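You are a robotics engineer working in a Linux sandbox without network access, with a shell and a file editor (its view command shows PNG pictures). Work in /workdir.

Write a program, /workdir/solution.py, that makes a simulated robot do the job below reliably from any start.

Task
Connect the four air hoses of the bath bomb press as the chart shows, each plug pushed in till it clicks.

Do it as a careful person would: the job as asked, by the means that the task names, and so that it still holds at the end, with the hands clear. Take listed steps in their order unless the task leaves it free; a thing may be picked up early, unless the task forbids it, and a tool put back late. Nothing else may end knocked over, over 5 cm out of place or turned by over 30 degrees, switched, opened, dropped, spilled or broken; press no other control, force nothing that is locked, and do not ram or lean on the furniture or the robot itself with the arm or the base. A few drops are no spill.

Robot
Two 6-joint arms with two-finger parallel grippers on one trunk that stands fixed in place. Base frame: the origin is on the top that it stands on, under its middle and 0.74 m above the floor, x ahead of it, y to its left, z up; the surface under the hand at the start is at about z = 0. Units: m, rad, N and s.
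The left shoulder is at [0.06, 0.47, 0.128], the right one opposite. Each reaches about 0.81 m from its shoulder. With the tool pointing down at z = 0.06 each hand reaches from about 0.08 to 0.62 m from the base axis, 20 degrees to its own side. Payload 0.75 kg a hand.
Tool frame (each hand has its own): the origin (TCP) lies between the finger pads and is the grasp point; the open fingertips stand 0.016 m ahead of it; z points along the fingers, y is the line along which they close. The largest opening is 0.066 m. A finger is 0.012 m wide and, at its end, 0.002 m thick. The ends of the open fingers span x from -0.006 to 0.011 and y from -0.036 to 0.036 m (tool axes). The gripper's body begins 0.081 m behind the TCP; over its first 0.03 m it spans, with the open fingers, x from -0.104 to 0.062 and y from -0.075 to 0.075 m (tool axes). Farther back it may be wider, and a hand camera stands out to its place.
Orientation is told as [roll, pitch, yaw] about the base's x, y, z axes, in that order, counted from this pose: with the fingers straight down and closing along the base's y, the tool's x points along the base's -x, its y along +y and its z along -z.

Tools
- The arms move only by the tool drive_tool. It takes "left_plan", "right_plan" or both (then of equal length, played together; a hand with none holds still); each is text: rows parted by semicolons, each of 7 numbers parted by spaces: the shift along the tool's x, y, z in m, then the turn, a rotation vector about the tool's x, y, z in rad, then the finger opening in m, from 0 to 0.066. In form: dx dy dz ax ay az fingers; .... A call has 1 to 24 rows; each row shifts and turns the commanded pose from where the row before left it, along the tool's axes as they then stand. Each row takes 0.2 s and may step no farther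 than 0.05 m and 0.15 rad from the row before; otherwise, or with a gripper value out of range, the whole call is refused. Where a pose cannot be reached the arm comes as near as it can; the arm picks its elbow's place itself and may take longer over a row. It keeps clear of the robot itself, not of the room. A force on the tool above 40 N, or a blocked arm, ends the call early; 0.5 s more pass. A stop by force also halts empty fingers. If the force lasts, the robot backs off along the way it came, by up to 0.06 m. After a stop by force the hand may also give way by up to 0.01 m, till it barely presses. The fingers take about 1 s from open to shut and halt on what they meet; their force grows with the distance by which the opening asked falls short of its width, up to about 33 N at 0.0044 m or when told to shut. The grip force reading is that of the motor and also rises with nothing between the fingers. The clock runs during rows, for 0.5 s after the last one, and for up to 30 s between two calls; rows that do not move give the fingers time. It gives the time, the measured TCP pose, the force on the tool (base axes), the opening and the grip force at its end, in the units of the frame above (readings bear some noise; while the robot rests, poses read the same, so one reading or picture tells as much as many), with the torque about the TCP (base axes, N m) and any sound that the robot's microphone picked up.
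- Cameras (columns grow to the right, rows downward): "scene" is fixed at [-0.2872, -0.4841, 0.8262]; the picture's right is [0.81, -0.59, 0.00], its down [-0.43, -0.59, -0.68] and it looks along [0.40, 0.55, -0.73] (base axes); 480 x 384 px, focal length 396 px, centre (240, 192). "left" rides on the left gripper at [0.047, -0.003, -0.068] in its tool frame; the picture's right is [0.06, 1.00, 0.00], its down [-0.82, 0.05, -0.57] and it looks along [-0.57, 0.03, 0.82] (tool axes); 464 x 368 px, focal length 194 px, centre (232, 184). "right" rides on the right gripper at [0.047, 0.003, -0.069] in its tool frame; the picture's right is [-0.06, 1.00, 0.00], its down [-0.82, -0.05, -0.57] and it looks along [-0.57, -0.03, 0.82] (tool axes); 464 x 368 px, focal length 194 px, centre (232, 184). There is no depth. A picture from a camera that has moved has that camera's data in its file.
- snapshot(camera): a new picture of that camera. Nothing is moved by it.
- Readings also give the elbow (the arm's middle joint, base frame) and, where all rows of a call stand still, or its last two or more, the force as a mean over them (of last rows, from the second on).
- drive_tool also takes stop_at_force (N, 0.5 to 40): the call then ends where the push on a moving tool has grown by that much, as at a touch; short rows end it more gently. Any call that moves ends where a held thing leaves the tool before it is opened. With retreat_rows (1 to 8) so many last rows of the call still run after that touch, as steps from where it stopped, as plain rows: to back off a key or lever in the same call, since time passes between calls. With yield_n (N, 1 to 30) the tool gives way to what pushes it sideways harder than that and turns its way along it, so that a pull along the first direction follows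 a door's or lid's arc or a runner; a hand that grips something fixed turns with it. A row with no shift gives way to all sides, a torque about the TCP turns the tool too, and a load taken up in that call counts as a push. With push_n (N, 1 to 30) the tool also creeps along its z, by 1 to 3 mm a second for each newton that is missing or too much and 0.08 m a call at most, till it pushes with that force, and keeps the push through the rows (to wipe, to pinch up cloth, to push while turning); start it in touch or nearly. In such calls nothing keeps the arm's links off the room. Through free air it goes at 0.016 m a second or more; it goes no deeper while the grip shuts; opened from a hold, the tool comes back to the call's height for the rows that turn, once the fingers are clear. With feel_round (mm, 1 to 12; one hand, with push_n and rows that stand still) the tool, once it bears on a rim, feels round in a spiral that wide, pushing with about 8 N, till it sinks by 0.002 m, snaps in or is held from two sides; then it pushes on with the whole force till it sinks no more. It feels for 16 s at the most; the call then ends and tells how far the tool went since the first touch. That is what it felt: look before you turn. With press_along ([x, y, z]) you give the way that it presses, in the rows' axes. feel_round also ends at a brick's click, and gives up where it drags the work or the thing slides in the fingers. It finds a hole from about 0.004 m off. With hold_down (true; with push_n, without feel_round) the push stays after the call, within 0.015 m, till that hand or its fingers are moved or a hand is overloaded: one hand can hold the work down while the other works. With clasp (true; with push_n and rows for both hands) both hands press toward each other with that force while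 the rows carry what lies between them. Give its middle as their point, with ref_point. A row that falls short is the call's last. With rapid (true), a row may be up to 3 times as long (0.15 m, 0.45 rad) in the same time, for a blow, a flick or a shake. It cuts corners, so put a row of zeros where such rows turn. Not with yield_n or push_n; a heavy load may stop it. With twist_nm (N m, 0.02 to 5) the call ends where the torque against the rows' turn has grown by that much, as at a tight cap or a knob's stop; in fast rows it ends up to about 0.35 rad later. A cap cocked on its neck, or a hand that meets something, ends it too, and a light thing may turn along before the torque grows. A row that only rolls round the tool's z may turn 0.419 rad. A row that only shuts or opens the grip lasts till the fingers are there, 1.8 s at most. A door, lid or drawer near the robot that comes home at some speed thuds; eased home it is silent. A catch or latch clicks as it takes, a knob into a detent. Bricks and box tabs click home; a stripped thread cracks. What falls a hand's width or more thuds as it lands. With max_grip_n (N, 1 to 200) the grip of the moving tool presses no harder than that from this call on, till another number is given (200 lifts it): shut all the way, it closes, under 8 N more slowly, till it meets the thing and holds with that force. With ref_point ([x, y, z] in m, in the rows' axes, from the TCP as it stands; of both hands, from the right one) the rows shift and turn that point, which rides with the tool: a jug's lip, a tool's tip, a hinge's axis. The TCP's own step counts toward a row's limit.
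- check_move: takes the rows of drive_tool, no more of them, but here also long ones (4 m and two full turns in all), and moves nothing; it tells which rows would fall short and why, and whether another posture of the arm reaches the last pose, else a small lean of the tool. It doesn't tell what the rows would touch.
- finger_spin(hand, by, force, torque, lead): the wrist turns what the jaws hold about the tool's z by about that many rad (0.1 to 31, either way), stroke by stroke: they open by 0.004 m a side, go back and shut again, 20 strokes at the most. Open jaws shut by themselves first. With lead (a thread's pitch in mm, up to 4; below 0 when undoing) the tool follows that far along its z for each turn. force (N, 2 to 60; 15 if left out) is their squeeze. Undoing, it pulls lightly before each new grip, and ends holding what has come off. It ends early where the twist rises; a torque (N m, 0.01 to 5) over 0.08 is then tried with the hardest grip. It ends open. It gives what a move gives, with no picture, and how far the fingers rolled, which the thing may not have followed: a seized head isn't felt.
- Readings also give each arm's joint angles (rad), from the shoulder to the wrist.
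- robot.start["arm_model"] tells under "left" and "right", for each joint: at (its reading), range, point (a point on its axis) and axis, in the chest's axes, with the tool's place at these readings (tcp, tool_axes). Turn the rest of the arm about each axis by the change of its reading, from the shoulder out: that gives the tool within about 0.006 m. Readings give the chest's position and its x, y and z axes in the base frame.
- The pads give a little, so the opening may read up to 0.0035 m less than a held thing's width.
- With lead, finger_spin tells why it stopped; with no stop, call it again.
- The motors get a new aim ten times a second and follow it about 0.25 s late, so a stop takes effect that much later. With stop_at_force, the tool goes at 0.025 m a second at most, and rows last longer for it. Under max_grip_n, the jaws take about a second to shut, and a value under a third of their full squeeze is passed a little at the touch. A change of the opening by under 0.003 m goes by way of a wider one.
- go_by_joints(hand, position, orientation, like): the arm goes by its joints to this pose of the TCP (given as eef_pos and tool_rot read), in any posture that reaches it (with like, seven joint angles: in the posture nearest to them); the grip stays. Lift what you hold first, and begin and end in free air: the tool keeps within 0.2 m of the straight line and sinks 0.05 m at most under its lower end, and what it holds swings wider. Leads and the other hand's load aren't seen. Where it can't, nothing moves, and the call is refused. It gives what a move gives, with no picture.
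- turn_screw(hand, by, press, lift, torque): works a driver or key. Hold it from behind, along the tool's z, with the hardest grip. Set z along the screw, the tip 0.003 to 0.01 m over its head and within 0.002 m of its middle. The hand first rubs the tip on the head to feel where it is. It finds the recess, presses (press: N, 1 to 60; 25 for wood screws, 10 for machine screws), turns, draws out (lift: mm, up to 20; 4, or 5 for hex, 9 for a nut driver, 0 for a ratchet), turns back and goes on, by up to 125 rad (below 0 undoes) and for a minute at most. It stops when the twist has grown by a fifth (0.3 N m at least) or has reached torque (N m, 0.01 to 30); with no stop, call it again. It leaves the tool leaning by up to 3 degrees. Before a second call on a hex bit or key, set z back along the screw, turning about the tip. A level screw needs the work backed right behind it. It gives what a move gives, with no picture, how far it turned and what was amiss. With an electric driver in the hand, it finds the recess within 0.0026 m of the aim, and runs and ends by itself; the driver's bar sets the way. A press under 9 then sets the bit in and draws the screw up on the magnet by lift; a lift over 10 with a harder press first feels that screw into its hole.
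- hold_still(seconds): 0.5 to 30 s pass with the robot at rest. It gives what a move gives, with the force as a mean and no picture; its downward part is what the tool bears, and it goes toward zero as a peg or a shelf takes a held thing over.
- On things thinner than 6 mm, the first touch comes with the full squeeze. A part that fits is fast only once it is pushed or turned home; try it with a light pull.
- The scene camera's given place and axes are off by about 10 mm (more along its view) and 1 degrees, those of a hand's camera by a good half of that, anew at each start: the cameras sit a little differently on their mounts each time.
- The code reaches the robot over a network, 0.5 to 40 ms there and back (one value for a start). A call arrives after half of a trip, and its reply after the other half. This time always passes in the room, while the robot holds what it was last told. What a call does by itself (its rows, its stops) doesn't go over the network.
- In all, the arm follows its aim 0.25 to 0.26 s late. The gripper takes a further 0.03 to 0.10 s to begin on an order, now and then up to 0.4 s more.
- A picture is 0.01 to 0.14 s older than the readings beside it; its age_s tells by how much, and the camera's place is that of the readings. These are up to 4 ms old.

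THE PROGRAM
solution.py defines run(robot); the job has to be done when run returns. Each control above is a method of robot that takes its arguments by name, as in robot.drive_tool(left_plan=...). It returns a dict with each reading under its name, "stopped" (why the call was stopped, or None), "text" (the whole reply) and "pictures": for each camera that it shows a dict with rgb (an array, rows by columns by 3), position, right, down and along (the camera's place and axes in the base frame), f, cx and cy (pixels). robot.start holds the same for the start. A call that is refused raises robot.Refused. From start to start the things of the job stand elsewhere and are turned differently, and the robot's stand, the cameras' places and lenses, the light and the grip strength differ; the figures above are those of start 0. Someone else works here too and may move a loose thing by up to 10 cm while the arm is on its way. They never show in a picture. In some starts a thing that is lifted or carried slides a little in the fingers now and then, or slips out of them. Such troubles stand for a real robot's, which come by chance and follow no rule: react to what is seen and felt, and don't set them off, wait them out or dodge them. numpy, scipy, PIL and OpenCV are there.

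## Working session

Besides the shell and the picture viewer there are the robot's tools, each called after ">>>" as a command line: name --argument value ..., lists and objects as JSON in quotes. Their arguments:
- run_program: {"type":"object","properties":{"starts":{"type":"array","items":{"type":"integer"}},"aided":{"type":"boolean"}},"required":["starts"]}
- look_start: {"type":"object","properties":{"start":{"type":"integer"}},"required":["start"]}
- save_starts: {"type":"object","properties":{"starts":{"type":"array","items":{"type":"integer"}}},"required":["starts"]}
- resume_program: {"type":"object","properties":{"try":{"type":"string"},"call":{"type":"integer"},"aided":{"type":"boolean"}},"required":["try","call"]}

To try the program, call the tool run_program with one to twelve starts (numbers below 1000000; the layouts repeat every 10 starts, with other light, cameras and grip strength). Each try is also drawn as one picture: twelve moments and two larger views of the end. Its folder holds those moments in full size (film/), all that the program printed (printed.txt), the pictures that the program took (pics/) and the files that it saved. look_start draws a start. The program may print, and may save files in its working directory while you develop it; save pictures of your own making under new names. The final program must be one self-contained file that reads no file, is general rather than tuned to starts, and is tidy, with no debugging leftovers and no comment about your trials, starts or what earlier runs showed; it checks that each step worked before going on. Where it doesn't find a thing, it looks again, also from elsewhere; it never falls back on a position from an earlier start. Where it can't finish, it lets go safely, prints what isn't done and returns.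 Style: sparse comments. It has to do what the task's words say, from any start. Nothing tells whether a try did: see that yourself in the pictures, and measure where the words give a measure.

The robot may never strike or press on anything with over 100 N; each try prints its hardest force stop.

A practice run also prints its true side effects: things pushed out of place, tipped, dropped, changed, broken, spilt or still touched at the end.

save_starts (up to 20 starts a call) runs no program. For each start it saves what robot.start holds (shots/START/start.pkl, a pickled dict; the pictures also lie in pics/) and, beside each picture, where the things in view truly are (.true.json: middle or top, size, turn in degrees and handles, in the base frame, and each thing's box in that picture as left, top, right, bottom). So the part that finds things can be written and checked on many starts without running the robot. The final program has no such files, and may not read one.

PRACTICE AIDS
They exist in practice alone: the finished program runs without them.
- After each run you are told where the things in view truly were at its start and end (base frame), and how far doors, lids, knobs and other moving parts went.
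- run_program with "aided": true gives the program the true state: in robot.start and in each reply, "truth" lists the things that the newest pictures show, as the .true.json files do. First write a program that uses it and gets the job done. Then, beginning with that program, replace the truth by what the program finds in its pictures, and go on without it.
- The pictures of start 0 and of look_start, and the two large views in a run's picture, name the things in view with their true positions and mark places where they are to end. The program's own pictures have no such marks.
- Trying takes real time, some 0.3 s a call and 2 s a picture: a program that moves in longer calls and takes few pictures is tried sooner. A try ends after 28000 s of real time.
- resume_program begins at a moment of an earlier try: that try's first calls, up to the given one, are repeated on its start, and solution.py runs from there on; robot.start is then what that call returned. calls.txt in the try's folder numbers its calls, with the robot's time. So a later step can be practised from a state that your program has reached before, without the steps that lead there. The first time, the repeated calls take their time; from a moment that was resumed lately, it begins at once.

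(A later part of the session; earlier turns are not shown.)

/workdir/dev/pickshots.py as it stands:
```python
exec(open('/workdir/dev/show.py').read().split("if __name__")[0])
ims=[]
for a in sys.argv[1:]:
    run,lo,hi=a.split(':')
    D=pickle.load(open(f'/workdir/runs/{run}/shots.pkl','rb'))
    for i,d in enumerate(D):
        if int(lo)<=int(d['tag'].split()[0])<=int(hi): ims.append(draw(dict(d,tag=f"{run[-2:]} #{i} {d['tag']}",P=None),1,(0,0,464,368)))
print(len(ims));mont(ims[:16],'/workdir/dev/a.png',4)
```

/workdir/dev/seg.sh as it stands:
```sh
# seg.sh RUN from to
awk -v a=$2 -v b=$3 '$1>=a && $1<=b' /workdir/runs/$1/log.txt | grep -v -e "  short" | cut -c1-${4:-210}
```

>>> run_program --starts '[5170,8231,70412,913,33384,4475,120566,6657,91748,2839]'

```text
start 5170: the program ran to its end; ended at 643 s after 494 calls; force stops 0; side effects: none; picture: runs/030_start5170/film.png
truly, at the start (base frame, m): black air hose middle [0.102, -0.077, 0.005]; black hose plug middle [0.078, 0.042, 0.007], turned 1.0 degrees; black hose plug middle [0.119, 0.042, 0.007], turned 0.0 degrees; yellow air hose middle [0.154, -0.113, 0.004]; yellow hose plug middle [0.157, 0.004, 0.007], turned -8.0 degrees; yellow hose plug middle [0.196, -0.002, 0.007], turned -8.0 degrees; red air hose middle [0.119, -0.015, 0.004]; red hose plug middle [0.11, 0.134, 0.007], turned -2.0 degrees; red hose plug middle [0.15, 0.132, 0.007], turned -2.0 degrees; blue air hose middle [0.155, -0.278, 0.003]; blue hose plug middle [0.055, -0.313, 0.008], turned 102.0 degrees; blue hose plug middle [0.049, -0.272, 0.007], turned 98.0 degrees; bath bomb press middle [0.355, 0.013, 0.144], turned -89.0 degrees; kitchen roll middle [0.384, 0.44, 0.115], turned 110.0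 degrees
truly, at the end (base frame, m): black air hose middle [0.22, 0.194, 0.019]; black hose plug middle [0.25, 0.236, 0.045], turned -90.0 degrees; black hose plug middle [0.252, 0.146, 0.045], turned -89.0 degrees; yellow air hose middle [0.216, -0.012, 0.027]; yellow hose plug middle [0.253, 0.096, 0.045], turned -87.0 degrees; yellow hose plug middle [0.255, 0.017, 0.045], turned -87.0 degrees; red air hose middle [0.193, -0.068, 0.026]; red hose plug middle [0.256, -0.029, 0.045], turned 91.0 degrees; red hose plug middle [0.258, -0.208, 0.045], turned -89.0 degrees; blue air hose middle [0.161, -0.13, 0.022]; blue hose plug middle [0.256, -0.074, 0.046], turned -90.0 degrees; blue hose plug middle [0.258, -0.153, 0.045], turned -88.0 degrees; kitchen roll middle [0.384, 0.44, 0.115], turned 110.0 degrees; box lid middle [0.394, 0.59, 0.057], turned -95.0 degrees; gift box middle [0.394, 0.59, 0.029], turned -95.0 degrees; bath bomb press middle [0.355, 0.013, 0.144], turned -89.0 degrees
seated 8 cpu 33

start 8231: the program ran to its end; ended at 519 s after 391 calls; force stops 0; side effects: none; picture: runs/030_start8231/film.png
truly, at the start (base frame, m): black air hose middle [0.225, 0.006, 0.003]; black hose plug middle [0.183, 0.12, 0.007], turned 10.0 degrees; black hose plug middle [0.225, 0.125, 0.007], turned 9.0 degrees; yellow air hose middle [0.17, -0.077, 0.003]; yellow hose plug middle [0.151, 0.042, 0.007], turned 1.0 degrees; yellow hose plug middle [0.171, 0.035, 0.007], turned 13.0 degrees; red air hose middle [0.104, -0.199, 0.005]; red hose plug middle [0.062, -0.056, 0.007], turned 11.0 degrees; red hose plug middle [0.102, -0.049, 0.007], turned 11.0 degrees; blue air hose middle [0.163, -0.266, 0.014]; blue hose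 plug middle [0.066, -0.299, 0.007], turned 91.0 degrees; blue hose plug middle [0.066, -0.26, 0.008], turned 88.0 degrees; bath bomb press middle [0.398, 0.017, 0.144], turned -90.0 degrees; kitchen roll middle [0.434, 0.44, 0.115], turned 110.0 degrees
truly, at the end (base frame, m): black air hose middle [0.19, 0.172, 0.02]; black hose plug middle [0.298, 0.242, 0.045], turned -90.0 degrees; black hose plug middle [0.298, 0.152, 0.045], turned -90.0 degrees; yellow air hose middle [0.193, 0.051, 0.03]; yellow hose plug middle [0.298, 0.022, 0.045], turned 90.0 degrees; yellow hose plug middle [0.298, 0.102, 0.045], turned 84.0 degrees; red air hose middle [0.164, -0.117, 0.014]; red hose plug middle [0.298, -0.023, 0.045], turned -87.0 degrees; red hose plug middle [0.298, -0.203, 0.045], turned -86.0 degrees; blue air hose middle [0.207, -0.109, 0.023]; blue hose plug middle [0.298, -0.068, 0.045], turned 90.0 degrees; blue hose plug middle [0.297, -0.148, 0.045], turned 90.0 degrees; kitchen roll middle [0.434, 0.44, 0.115], turned 110.0 degrees; box lid middle [0.444, 0.59, 0.057], turned -95.0 degrees; gift box middle [0.444, 0.59, 0.029], turned -95.0 degrees; box lid middle [0.334, 0.72, 0.057], turned -86.0 degrees
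seated 8 cpu 30

start 70412: the program ran to its end; ended at 566 s after 446 calls; force stops 0; side effects: none; picture: runs/030_start70412/film.png
truly, at the start (base frame, m): black air hose middle [0.211, -0.057, 0.003]; black hose plug middle [0.145, 0.042, 0.007], turned 26.0 degrees; black hose plug middle [0.181, 0.06, 0.007], turned 26.0 degrees; yellow air hose middle [0.192, -0.133, 0.005]; yellow hose plug middle [0.199, -0.016, 0.007], turned -8.0 degrees; yellow hose plug middle [0.241, -0.023, 0.007], turned -8.0 degrees; red air hose middle [0.035, -0.191, 0.003]; red hose plug middle [0.071, -0.046, 0.007], turned -19.0 degrees; red hose plug middle [0.108, -0.06, 0.007], turned -19.0 degrees; blue air hose middle [0.195, -0.323, 0.003]; blue hose plug middle [0.094, -0.354, 0.007], turned 99.0 degrees; blue hose plug middle [0.089, -0.312, 0.007], turned 97.0 degrees; bath bomb press middle [0.38, 0.011, 0.144], turned -88.0 degrees; kitchen roll middle [0.434, 0.39, 0.115], turned 110.0 degrees
truly, at the end (base frame, m): black air hose middle [0.18, 0.145, 0.016]; black hose plug middle [0.272, 0.233, 0.045], turned -87.0 degrees; black hose plug middle [0.275, 0.143, 0.045], turned -86.0 degrees; yellow air hose middle [0.166, 0.042, 0.022]; yellow hose plug middle [0.278, 0.093, 0.045], turned -88.0 degrees; yellow hose plug middle [0.28, 0.013, 0.045], turned -87.0 degrees; red air hose middle [0.146, -0.124, 0.015]; red hose plug middle [0.281, -0.032, 0.045], turned 95.0 degrees; red hose plug middle [0.287, -0.212, 0.045], turned -85.0 degrees; blue air hose middle [0.189, -0.124, 0.021]; blue hose plug middle [0.283, -0.077, 0.045], turned -88.0 degrees; blue hose plug middle [0.286, -0.157, 0.045], turned -88.0 degrees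; kitchen roll middle [0.434, 0.39, 0.115], turned 110.0 degrees; box lid middle [0.444, 0.54, 0.057], turned -95.0 degrees; gift box middle [0.444, 0.54, 0.029], turned -95.0 degrees
seated 8 cpu 30

start 913: the program ran to its end; ended at 646 s after 496 calls; force stops 1, the hardest at 40 N; side effects: none; picture: runs/030_start913/film.png
truly, at the start (base frame, m): black air hose middle [0.207, 0.107, 0.003]; black hose plug middle [0.162, 0.221, 0.007], turned 11.0 degrees; black hose plug middle [0.202, 0.226, 0.007], turned 12.0 degrees; yellow air hose middle [0.222, -0.08, 0.007]; yellow hose plug middle [0.177, 0.033, 0.008], turned 20.0 degrees; yellow hose plug middle [0.219, 0.034, 0.009], turned 1.0 degrees; red air hose middle [0.159, 0.028, 0.003]; red hose plug middle [0.072, 0.148, 0.007], turned 32.0 degrees; red hose plug middle [0.106, 0.169, 0.007], turned 32.0 degrees; blue air hose middle [0.183, -0.297, 0.003]; blue hose plug middle [0.082, -0.266, 0.007], turned 64.0 degrees; blue hose plug middle [0.102, -0.228, 0.007], turned 63.0 degrees; kitchen roll middle [0.434, 0.49, 0.115], turned 110.0 degrees; bath bomb press middle [0.379, 0.07, 0.144], turned -86.0 degrees
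truly, at the end (base frame, m): black air hose middle [0.183, 0.184, 0.018]; black hose plug middle [0.269, 0.197, 0.045], turned -85.0 degrees; yellow air hose middle [0.238, 0.064, 0.017]; yellow hose plug middle [0.279, 0.067, 0.045], turned -86.0 degrees; yellow hose plug middle [0.274, 0.147, 0.045], turned -86.0 degrees; red air hose middle [0.183, -0.13, 0.014]; red hose plug middle [0.283, 0.022, 0.045], turned -84.0 degrees; red hose plug middle [0.296, -0.157, 0.045], turned -83.0 degrees; blue air hose middle [0.205, -0.054, 0.029]; blue hose plug middle [0.285, -0.023, 0.045], turned -85.0 degrees; blue hose plug middle [0.292, -0.102, 0.045], turned -85.0 degrees; kitchen roll middle [0.434, 0.49, 0.115], turned 110.0 degrees; bath bomb press middle [0.379, 0.07, 0.144], turned -86.0 degrees; box lid middle [0.444, 0.64, 0.057], turned -95.0 degrees; gift box middle [0.444, 0.64, 0.029], turned -95.0 degrees
seated 8 cpu 36

start 33384: the program ran to its end; ended at 482 s after 371 calls; force stops 0; side effects: none; picture: runs/030_start33384/film.png
truly, at the start (base frame, m): black air hose middle [0.165, -0.017, 0.003]; black hose plug middle [0.176, 0.103, 0.007], turned -13.0 degrees; black hose plug middle [0.215, 0.093, 0.007], turned -13.0 degrees; yellow air hose middle [0.203, -0.132, 0.003]; yellow hose plug middle [0.201, -0.015, 0.008], turned 1.0 degrees; yellow hose plug middle [0.238, -0.019, 0.007], turned -7.0 degrees; red air hose middle [0.085, -0.204, 0.003]; red hose plug middle [0.064, -0.056, 0.007], turned 1.0 degrees; red hose plug middle [0.104, -0.055, 0.007], turned 1.0 degrees; blue air hose middle [0.184, -0.337, 0.004]; blue hose plug middle [0.079, -0.356, 0.007], turned 90.0 degrees; blue hose plug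 middle [0.081, -0.307, 0.008], turned 85.0 degrees; bath bomb press middle [0.407, -0.022, 0.144], turned -94.0 degrees; kitchen roll middle [0.434, 0.39, 0.115], turned 110.0 degrees
truly, at the end (base frame, m): black air hose middle [0.207, 0.153, 0.021]; black hose plug middle [0.322, 0.209, 0.045], turned -93.0 degrees; black hose plug middle [0.315, 0.119, 0.045], turned -94.0 degrees; yellow air hose middle [0.198, 0.024, 0.022]; yellow hose plug middle [0.313, 0.069, 0.045], turned -93.0 degrees; yellow hose plug middle [0.308, -0.011, 0.045], turned -93.0 degrees; red air hose middle [0.211, -0.134, 0.029]; red hose plug middle [0.305, -0.056, 0.045], turned -96.0 degrees; red hose plug middle [0.294, -0.235, 0.045], turned -94.0 degrees; blue air hose middle [0.204, -0.146, 0.031]; blue hose plug middle [0.303, -0.1, 0.046], turned 88.0 degrees; blue hose plug middle [0.297, -0.18, 0.045], turned -94.0 degrees; kitchen roll middle [0.434, 0.39, 0.115], turned 110.0 degrees; box lid middle [0.444, 0.54, 0.057], turned -95.0 degrees; gift box middle [0.444, 0.54, 0.029], turned -95.0 degrees; bath bomb press middle [0.407, -0.022, 0.144], turned -94.0 degrees
seated 8 cpu 25

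start 4475: the program ran to its end; ended at 641 s after 451 calls; force stops 0; side effects: none; picture: runs/030_start4475/film.png
truly, at the start (base frame, m): black air hose middle [0.11, 0.0, 0.003]; black hose plug middle [0.151, 0.114, 0.007], turned -29.0 degrees; black hose plug middle [0.186, 0.094, 0.007], turned -29.0 degrees; yellow air hose middle [0.242, -0.235, 0.004]; yellow hose plug middle [0.207, -0.122, 0.007], turned 9.0 degrees; yellow hose plug middle [0.247, -0.116, 0.007], turned 9.0 degrees; red air hose middle [0.061, -0.227, 0.003]; red hose plug middle [0.059, -0.079, 0.011], turned 1.0 degrees; red hose plug middle [0.102, -0.082, 0.008], turned -7.0 degrees; blue air hose middle [0.189, -0.301, 0.004]; blue hose plug middle [0.094, -0.349, 0.007], turned 108.0 degrees; blue hose plug middle [0.088, -0.318, 0.007], turned 115.0 degrees; bath bomb press middle [0.387, -0.033, 0.144], turned -89.0 degrees; kitchen roll middle [0.434, 0.39, 0.115], turned 110.0 degrees
truly, at the end (base frame, m): black air hose middle [0.17, 0.131, 0.02]; black hose plug middle [0.281, 0.19, 0.045], turned -88.0 degrees; black hose plug middle [0.284, 0.1, 0.045], turned -87.0 degrees; yellow air hose middle [0.178, 0.006, 0.018]; yellow hose plug middle [0.285, 0.05, 0.045], turned -88.0 degrees; yellow hose plug middle [0.287, -0.03, 0.045], turned -86.0 degrees; red air hose middle [0.153, -0.17, 0.014]; red hose plug middle [0.288, -0.075, 0.045], turned -89.0 degrees; red hose plug middle [0.293, -0.255, 0.045], turned -88.0 degrees; blue air hose middle [0.208, -0.144, 0.024]; blue hose plug middle [0.29, -0.12, 0.045], turned 91.0 degrees; blue hose plug middle [0.29, -0.2, 0.045], turned 92.0 degrees; kitchen roll middle [0.434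, 0.39, 0.115], turned 110.0 degrees; box lid middle [0.444, 0.54, 0.057], turned -95.0 degrees; gift box middle [0.444, 0.54, 0.029], turned -95.0 degrees; box lid middle [0.334, 0.67, 0.057], turned -86.0 degrees
seated 8 cpu 32

start 120566: the program ran to its end; ended at 1158 s after 983 calls; force stops 1, the hardest at 40 N; side effects: none; picture: runs/030_start120566/film.png
truly, at the start (base frame, m): black air hose middle [0.139, 0.051, 0.005]; black hose plug middle [0.155, 0.169, 0.007], turned -15.0 degrees; black hose plug middle [0.193, 0.159, 0.007], turned -15.0 degrees; yellow air hose middle [0.175, -0.038, 0.006]; yellow hose plug middle [0.204, 0.076, 0.007], turned -22.0 degrees; yellow hose plug middle [0.241, 0.061, 0.007], turned -22.0 degrees; red air hose middle [0.134, 0.01, 0.004]; red hose plug middle [0.063, 0.142, 0.007], turned 22.0 degrees; red hose plug middle [0.101, 0.156, 0.007], turned 21.0 degrees; blue air hose middle [0.197, -0.298, 0.003]; blue hose plug middle [0.091, -0.296, 0.007], turned 80.0 degrees; blue hose plug middle [0.1, -0.254, 0.007], turned 78.0 degrees; kitchen roll middle [0.434, 0.49, 0.115], turned 110.0 degrees; bath bomb press middle [0.411, 0.084, 0.144], turned -93.0 degrees
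truly, at the end (base frame, m): black air hose middle [0.24, 0.212, 0.021]; black hose plug middle [0.325, 0.314, 0.045], turned -92.0 degrees; black hose plug middle [0.319, 0.225, 0.045], turned -91.0 degrees; yellow air hose middle [0.259, 0.056, 0.029]; yellow hose plug middle [0.315, 0.174, 0.045], turned -92.0 degrees; yellow hose plug middle [0.309, 0.095, 0.045], turned -92.0 degrees; red air hose middle [0.224, -0.116, 0.015]; red hose plug middle [0.239, -0.034, 0.009], turned 5.0 degrees; red hose plug middle [0.298, -0.13, 0.045], turned -93.0 degrees; blue air hose middle [0.215, -0.057, 0.024]; blue hose plug middle [0.306, 0.005, 0.045], turned -94.0 degrees; blue hose plug middle [0.301, -0.075, 0.045], turned -91.0 degrees; kitchen roll middle [0.434, 0.49, 0.115], turned 110.0 degrees; bath bomb press middle [0.411, 0.084, 0.144], turned -93.0 degrees; box lid middle [0.444, 0.64, 0.057], turned -95.0 degrees; gift box middle [0.444, 0.64, 0.029], turned -95.0 degrees
seated 7 cpu 65

start 6657: the program ran to its end; ended at 511 s after 371 calls; force stops 0; side effects: none; picture: runs/030_start6657/film.png
truly, at the start (base frame, m): black air hose middle [0.141, 0.065, 0.003]; black hose plug middle [0.129, 0.185, 0.007], turned -3.0 degrees; black hose plug middle [0.169, 0.183, 0.007], turned -3.0 degrees; yellow air hose middle [0.275, -0.07, 0.003]; yellow hose plug middle [0.2, 0.021, 0.007], turned 31.0 degrees; yellow hose plug middle [0.235, 0.041, 0.007], turned 30.0 degrees; red air hose middle [0.078, -0.059, 0.003]; red hose plug middle [0.11, 0.087, 0.007], turned -2.0 degrees; blue air hose middle [0.168, -0.274, 0.003]; blue hose plug middle [0.062, -0.273, 0.007], turned 81.0 degrees; blue hose plug middle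 [0.071, -0.231, 0.007], turned 79.0 degrees; bath bomb press middle [0.412, 0.104, 0.144], turned -87.0 degrees; kitchen roll middle [0.434, 0.49, 0.115], turned 110.0 degrees
truly, at the end (base frame, m): black air hose middle [0.194, 0.249, 0.021]; black hose plug middle [0.298, 0.323, 0.045], turned -87.0 degrees; black hose plug middle [0.305, 0.233, 0.045], turned -87.0 degrees; yellow air hose middle [0.205, 0.113, 0.021]; yellow hose plug middle [0.308, 0.183, 0.045], turned -86.0 degrees; yellow hose plug middle [0.313, 0.103, 0.045], turned -87.0 degrees; red air hose middle [0.182, -0.044, 0.016]; red hose plug middle [0.315, 0.058, 0.045], turned -88.0 degrees; red hose plug middle [0.326, -0.121, 0.045], turned -87.0 degrees; blue air hose middle [0.223, -0.042, 0.022]; blue hose plug middle [0.318, 0.013, 0.045], turned -85.0 degrees; blue hose plug middle [0.323, -0.066, 0.045], turned -86.0 degrees; kitchen roll middle [0.434, 0.49, 0.115], turned 110.0 degrees; bath bomb press middle [0.412, 0.104, 0.144], turned -87.0 degrees; box lid middle [0.444, 0.64, 0.057], turned -95.0 degrees; gift box middle [0.444, 0.64, 0.029], turned -95.0 degrees
seated 8 cpu 25

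start 91748: the program ran to its end; ended at 597 s after 439 calls; force stops 0; side effects: none; picture: runs/030_start91748/film.png
truly, at the start (base frame, m): black air hose middle [0.132, 0.041, 0.003]; black hose plug middle [0.105, 0.158, 0.007], turned 5.0 degrees; black hose plug middle [0.144, 0.161, 0.007], turned 5.0 degrees; yellow air hose middle [0.168, 0.09, 0.007]; yellow hose plug middle [0.197, 0.205, 0.007], turned -26.0 degrees; yellow hose plug middle [0.233, 0.188, 0.007], turned -26.0 degrees; red air hose middle [0.082, -0.092, 0.003]; red hose plug middle [0.059, 0.056, 0.007], turned 1.0 degrees; red hose plug middle [0.099, 0.057, 0.007], turned 1.0 degrees; blue air hose middle [0.156, -0.276, 0.003]; blue hose plug middle [0.055, -0.257, 0.007], turned 73.0 degrees; blue hose plug middle [0.057, -0.241, 0.007], turned 78.0 degrees; kitchen roll middle [0.434, 0.49, 0.115], turned 110.0 degrees; bath bomb press middle [0.38, 0.045, 0.144], turned -92.0 degrees; box lid middle [0.444, 0.64, 0.057], turned -95.0 degrees; gift box middle [0.444, 0.64, 0.029], turned -95.0 degrees
truly, at the end (base frame, m): black air hose middle [0.222, 0.182, 0.022]; black hose plug middle [0.286, 0.273, 0.045], turned 89.0 degrees; black hose plug middle [0.283, 0.184, 0.045], turned -92.0 degrees; yellow air hose middle [0.173, 0.074, 0.022]; yellow hose plug middle [0.283, 0.133, 0.045], turned -91.0 degrees; yellow hose plug middle [0.279, 0.053, 0.045], turned -92.0 degrees; red air hose middle [0.138, -0.078, 0.015]; red hose plug middle [0.279, 0.008, 0.045], turned 87.0 degrees; red hose plug middle [0.272, -0.171, 0.045], turned -87.0 degrees; blue air hose middle [0.178, -0.085, 0.022]; blue hose plug middle [0.278, -0.036,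 0.045], turned -92.0 degrees; blue hose plug middle [0.274, -0.116, 0.045], turned -92.0 degrees; kitchen roll middle [0.434, 0.49, 0.115], turned 110.0 degrees; bath bomb press middle [0.38, 0.045, 0.144], turned -92.0 degrees; box lid middle [0.444, 0.64, 0.057], turned -95.0 degrees
seated 8 cpu 32

start 2839: the program ran to its end; ended at 520 s after 411 calls; force stops 0; side effects: none; picture: runs/030_start2839/film.png
truly, at the start (base frame, m): black air hose middle [0.213, 0.048, 0.005]; black hose plug middle [0.163, 0.157, 0.007], turned 15.0 degrees; black hose plug middle [0.201, 0.167, 0.007], turned 15.0 degrees; yellow air hose middle [0.214, -0.094, 0.003]; yellow hose plug middle [0.187, 0.021, 0.007], turned 5.0 degrees; yellow hose plug middle [0.227, 0.024, 0.007], turned 4.0 degrees; red air hose middle [0.064, -0.074, 0.003]; red hose plug middle [0.064, 0.074, 0.007], turned -5.0 degrees; red hose plug middle [0.104, 0.071, 0.007], turned -5.0 degrees; blue air hose middle [0.208, -0.285, 0.003]; blue hose plug middle [0.102, -0.284, 0.007], turned 81.0 degrees; blue hose plug middle [0.11, -0.242, 0.007], turned 79.0 degrees; kitchen roll middle [0.434, 0.49, 0.115], turned 110.0 degrees; bath bomb press middle [0.371, 0.067, 0.144], turned -92.0 degrees; box lid middle [0.444, 0.64, 0.057], turned -95.0 degrees; gift box middle [0.444, 0.64, 0.029], turned -95.0 degrees
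truly, at the end (base frame, m): black air hose middle [0.171, 0.23, 0.019]; black hose plug middle [0.28, 0.296, 0.045], turned -92.0 degrees; black hose plug middle [0.277, 0.206, 0.045], turned -92.0 degrees; yellow air hose middle [0.202, 0.13, 0.033]; yellow hose plug middle [0.275, 0.156, 0.045], turned -92.0 degrees; yellow hose plug middle [0.271, 0.077, 0.045], turned -93.0 degrees; red air hose middle [0.128, -0.06, 0.015]; red hose plug middle [0.268, 0.032, 0.045], turned -94.0 degrees; red hose plug middle [0.263, -0.148, 0.045], turned -92.0 degrees; blue air hose middle [0.167, -0.053, 0.024]; blue hose plug middle [0.268, -0.014, 0.045], turned -93.0 degrees; blue hose plug middle [0.265, -0.094, 0.045], turned -92.0 degrees; kitchen roll middle [0.434, 0.49, 0.115], turned 110.0 degrees; bath bomb press middle [0.371, 0.067, 0.144], turned -92.0 degrees; box lid middle [0.444, 0.64, 0.057], turned -95.0 degrees; gift box middle [0.444, 0.64, 0.029], turned -95.0 degrees
seated 8 cpu 28
```

```bash
cd /workdir; python3 dev/sum.py 030 | grep -e 120566 -e start913
```

```text
030_start913  | 35 bla L(202,226,98)s-10>1 ok | 72 bla L(159,225,90)s-10>0 ok | 105 yel L(172,36,98)s-20>3 [up 0.21] ok | 150 yel L(160,124,112)s30>2 ok | 184 red [DRAW OUT] HOSEr | 223 red R(230,-87,112)s-20>7 ok | 261 red R(202,-116,112)s-10>4 ok | 300 blu [DRAW OUT] HOSEr | 326 blu R(236,-258,120)s-10>6 ok | 364 blu none [LAY ASIDE] HOSEr PICKFAIL(0.0295) | 379 blu none [LAY ASIDE] HOSEr [blue stuck: row 1 (right hand): the force on the tool passed its limit at 40 N (the readings are fro] | 407 blu none [LAY ASIDE] HOSEr | 436 blu R(177,-264,-75)s10>5 ok 
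030_start120566  | 35 bla L(196,154,75)s0>1 ok | 74 bla L(154,172,60)s0>0 ok | 107 yel L(249,60,45)s0>3 ok | 143 yel L(254,120,30)s-10>2 ok | 175 red [DRAW OUT] HOSEr | 212 red L(207,56,112)s20>4 ok | 244 red R(264,75,90)s-30>7 PICKFAIL(0.0367) | 278 red R(262,74,82)s-20>7 PICKFAIL(0.0349) | 314 red none [LAY ASIDE] HOSEl [red stuck: row 10 (left hand): the force on the tool passed its limit at 40 N (the readings are from] | 341 red none [LAY ASIDE] [red stuck: row 5 (left hand): GUARD] | 378 red R(279,34,75)s-20>7 PICKFAIL(0.0299) | 425 red none [LAY ASIDE] HOSEl [HEARD pop] [red stuck: the arm fell short] | 455 blu R(99,-256,165)s-10>6 ok | 495 blu R(81,-302,-135)s-10>5 ok EMPTY4 EMPTY7 | 594 red [DRAW OUT] HOSEr [red stuck: row 10 (right hand): GUARD] | 652 red R(218,-142,68)s-20>7 PICKFAIL(0.0299) | 694 red R(218,-142,68)s-30>7 PICKFAIL(0.0299) | 737 red R(218,-142,68)s30>7 ok | 810 red [DRAW INTO SIGHT] [DRAW OUT] HOSEr | 870 red [DRAW INTO SIGHT] [DRAW OUT] [drawn False] [red stuck: no loose plug was seen] EMPTY4 | 946 red [DRAW INTO SIGHT] [DRAW OUT] [drawn False] [red stuck: no loose plug was seen] EMPTY4 [Not done: red plug in valve A] 
```

```bash
cd /workdir; cat dev/story.py; python3 dev/pickshots.py 030_start120566:170:182 030_start120566:205:218 030_start120566:240:252 030_start120566:305:325 030_start120566:335:345
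```

```text
# story.py RUN... : the look-down picture of each search
exec(open('/workdir/dev/show.py').read().split("if __name__")[0])
ims=[]
for run in sys.argv[1:]:
    D=pickle.load(open(f'/workdir/runs/{run}/shots.pkl','rb'))
    L=[l.split() for l in open(f'/workdir/runs/{run}/log.txt') if ' find #' in l]
    idx=[int(l[2][1:]) for l in L if l[3]!='blue'][1:8]+[len(D)-6]
    ims+=[draw(dict(D[i],tag=f"{run[-3:]} #{i} {D[i]['tag']}",P=None),1,(0,0,464,368)) for i in idx]
mont(ims[:16],'/workdir/dev/a.png',4)
17
```

View /workdir/dev/a.png

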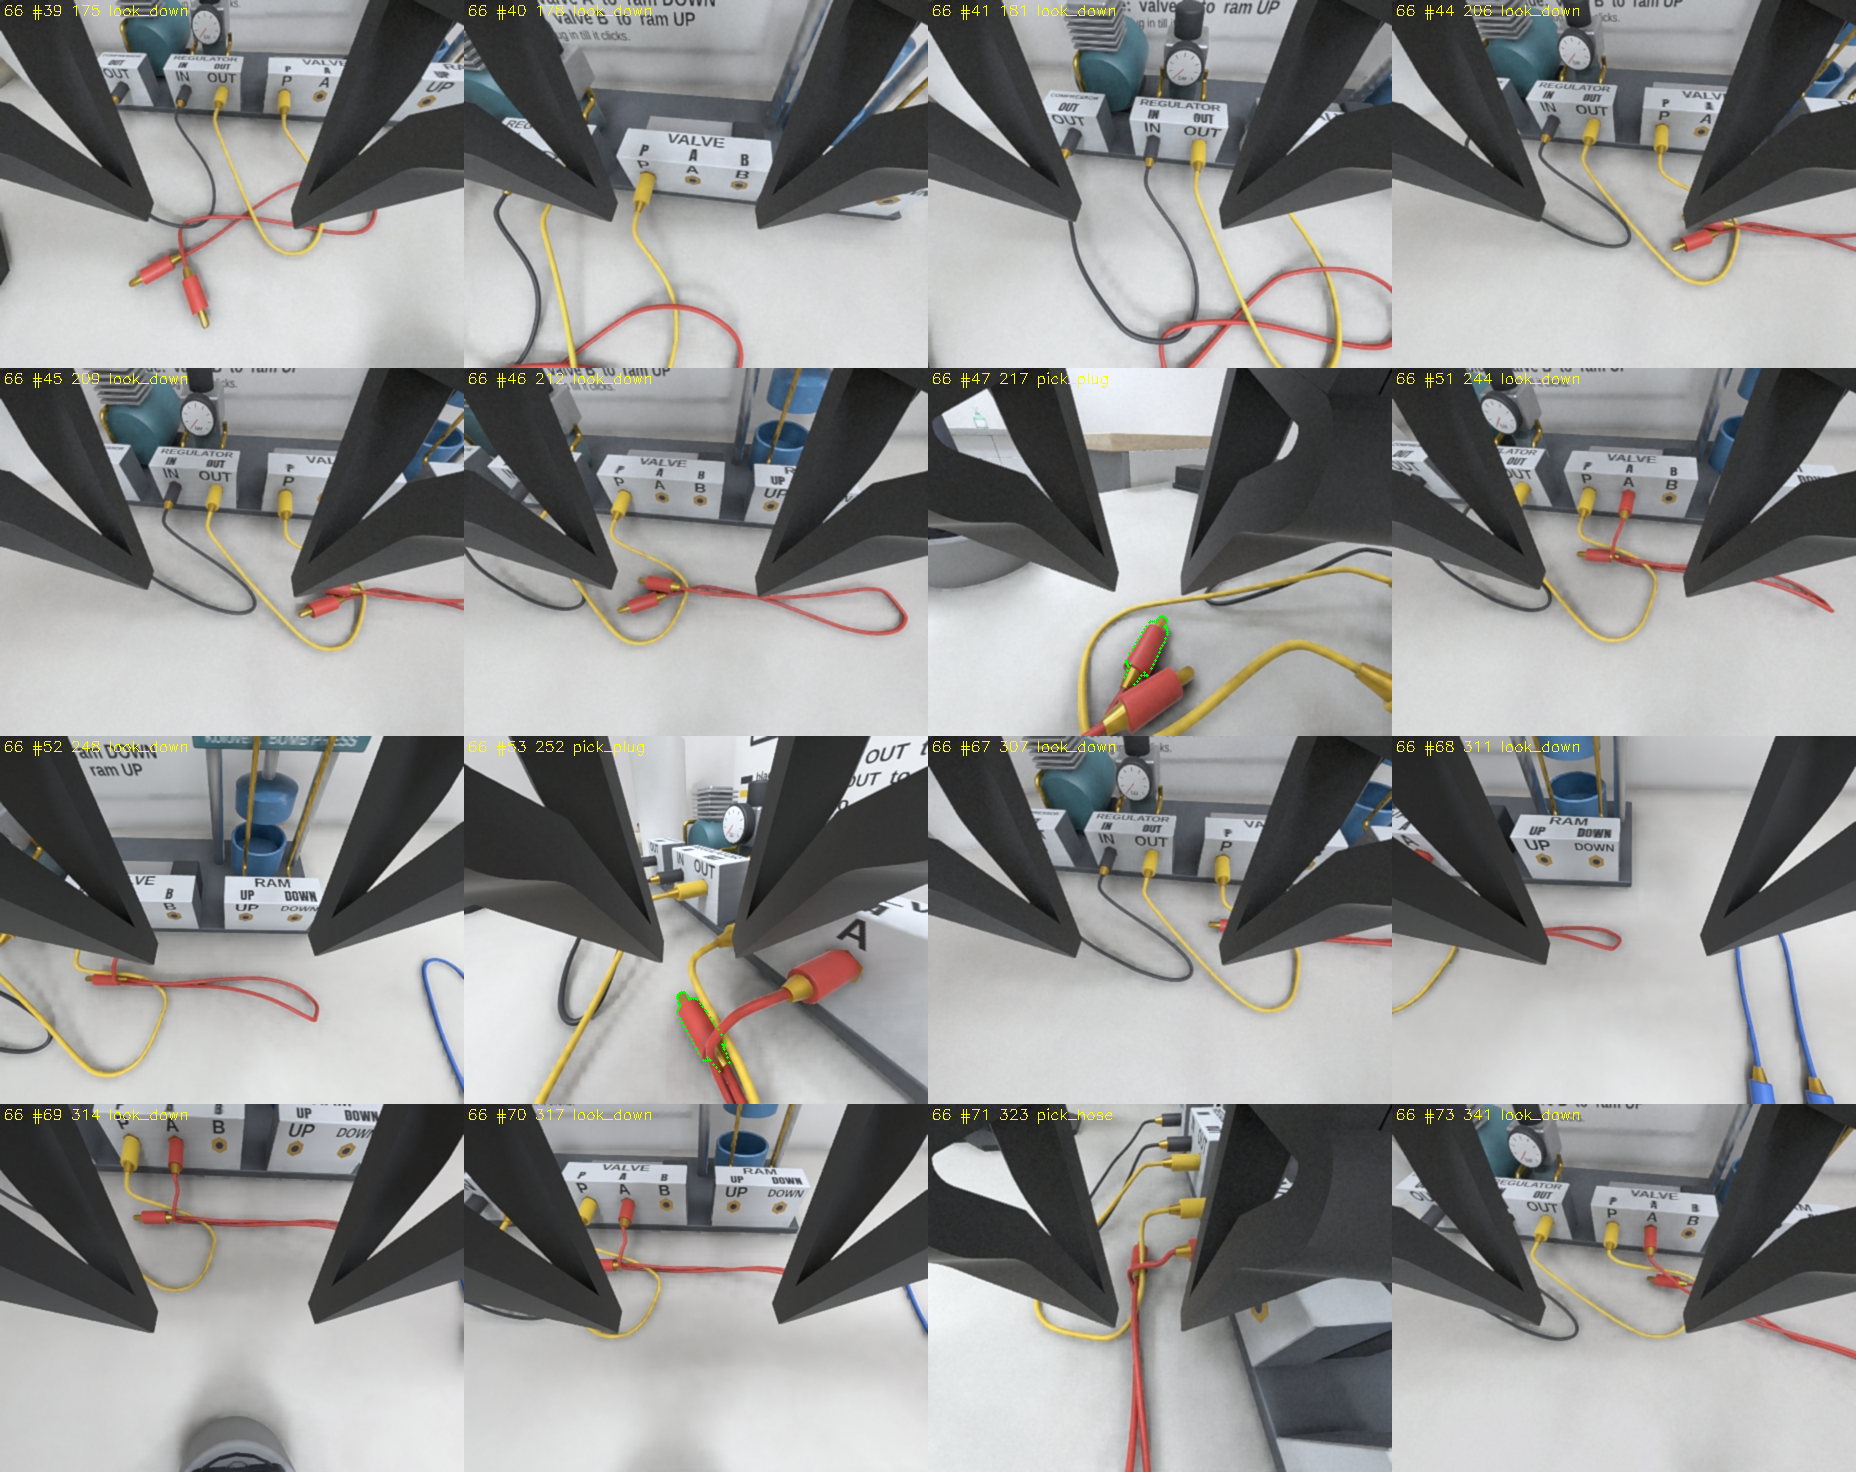

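```bash
cd /workdir; bash dev/seg.sh 030_start120566 175 330 150 | grep -v -e creep -e bear -e '  fit' -e room | head -60
```

```text
175 find #39 red ['1.00(114.0 217.5 7.4 y120 p0.0)', '1.00(97.5 177.0 7.4 y-150 p0.0)'] []
181   pinned 8 23 (114.0 217.5 7.4 y120 p0.0)
181   pinned None 4 (97.5 177.0 7.4 y-150 p0.0)
181 DRAW OUT
184 take right (194.7 1.0 3.0 y40 p-0.0) 0 0 hose 0.0
186   hose #42 0.82 (193.2 2.7 3.0 y24 p-0.0)
189   hose #43 0.83 (193.5 2.0 3.0 y16 p-0.0)
198 pick (x3.5 y0.2 z14.3 tilt0.0 yaw0.0) 0.0014 [ 0.3  2.3 10.5]
199     guarded 24 265.1 [[-0.4, 1.4, 2.7]]
200 set down (218.0 -203.9 16.6 y40 p0.0) 0.0014
202 drawn True
212 find #46 red ['0.93(207.0 55.5 7.4 y112 p0.0)', '0.88(229.5 42.0 7.4 y82 p0.0)'] []
212   pinned None 23 (207.0 55.5 7.4 y112 p0.0)
212   pinned None 22 (229.5 42.0 7.4 y82 p0.0)
214 choose ('left', '(207.0 55.5 7.4 y112 p0.0)', 20, 4)
214 take left (207.0 55.5 7.4 y112 p0.0) 20 25 plug 6.3
224 pick (x6.0 y0.0 z11.3 tilt23.2 yaw-0.0) 0.0137 [1.1 0.3 3.4]
225     guarded 29 303.3 [[5.4, -7.9, -0.5]]
226     guarded 29 308.1 [[0.3, 0.1, 3.4]]
228   port [ 0.8  0.1 -0.4]
228   held (x5.3 y0.2 z11.9 tilt24.0 yaw-0.4) 
230   at mouth [-2.6 -0.8 -0.2  0.1 -0.1  0.1]
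236 HEARD snap
239   pushed True
239 insert True
239 PRINT red plug clicked into valve A
244 find #51 red ['0.90(264.0 75.0 7.4 y90 p0.0)'] []
248   pinned None 20 (264.0 75.0 7.4 y90 p0.0)
250 choose ('right', '(264.0 75.0 7.4 y90 p0.0)', -30, 7)
250 take right (264.0 75.0 7.4 y90 p0.0) -30 25 plug 5.7
261 pick None 0.0367 [-1.2  3.3 12.9]
278 find #60 red ['0.90(262.5 73.5 7.4 y82 p0.0)'] []
281   pinned None 23 (262.5 73.5 7.4 y82 p0.0)
286 choose ('right', '(262.5 73.5 7.4 y82 p0.0)', -20, 7)
286 take right (262.5 73.5 7.4 y82 p0.0) -20 25 plug 4.5
296 pick None 0.0349 [-1.   0.5 11.9]
314 find #69 red ['0.97(261.0 79.5 7.4 y82 p0.0)'] []
314   pinned None 19 (261.0 79.5 7.4 y82 p0.0)
314 choose None
314 LAY ASIDE
321 take left (254.5 -4.2 3.0 y79 p-0.0) 0 0 hose 3.2
323   hose #71 1.00 (250.1 -3.3 3.0 y86 p0.0)
326   hose #72 1.00 (250.1 -3.3 3.0 y90 p0.0)
```

```bash
cd /workdir; python3 dev/pickshots.py 030_start120566:775:790 030_start120566:811:850 ; bash dev/seg.sh 030_start120566 775 885 150 | grep -v -e creep -e bear -e '  fit' -e room | head -30
```

```text
14
810 find #185 red [] []
810 DRAW INTO SIGHT
819 DRAW OUT
821 take right (187.6 -221.7 3.0 y-116 p0.0) 180 0 hose 0.0
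823   hose #189 0.98 (183.5 -219.7 3.0 y-116 p0.0)
825   hose #190 0.99 (184.2 -220.0 3.0 y-116 p0.0)
832 pick (x3.6 y-0.3 z13.8 tilt0.1 yaw0.1) 0.0014 [-4.8  1.   9.8]
833     guarded 18 1026.0 [[1.9, 0.4, 3.4]]
834 set down (227.7 -111.2 16.6 y64 p0.0) 0.0014
836 drawn True
870 find #201 red [] []
870 DRAW INTO SIGHT
880 DRAW OUT
880 drawn False
880 PRINT red stuck: no loose plug was seen
884 checked 0 True
```

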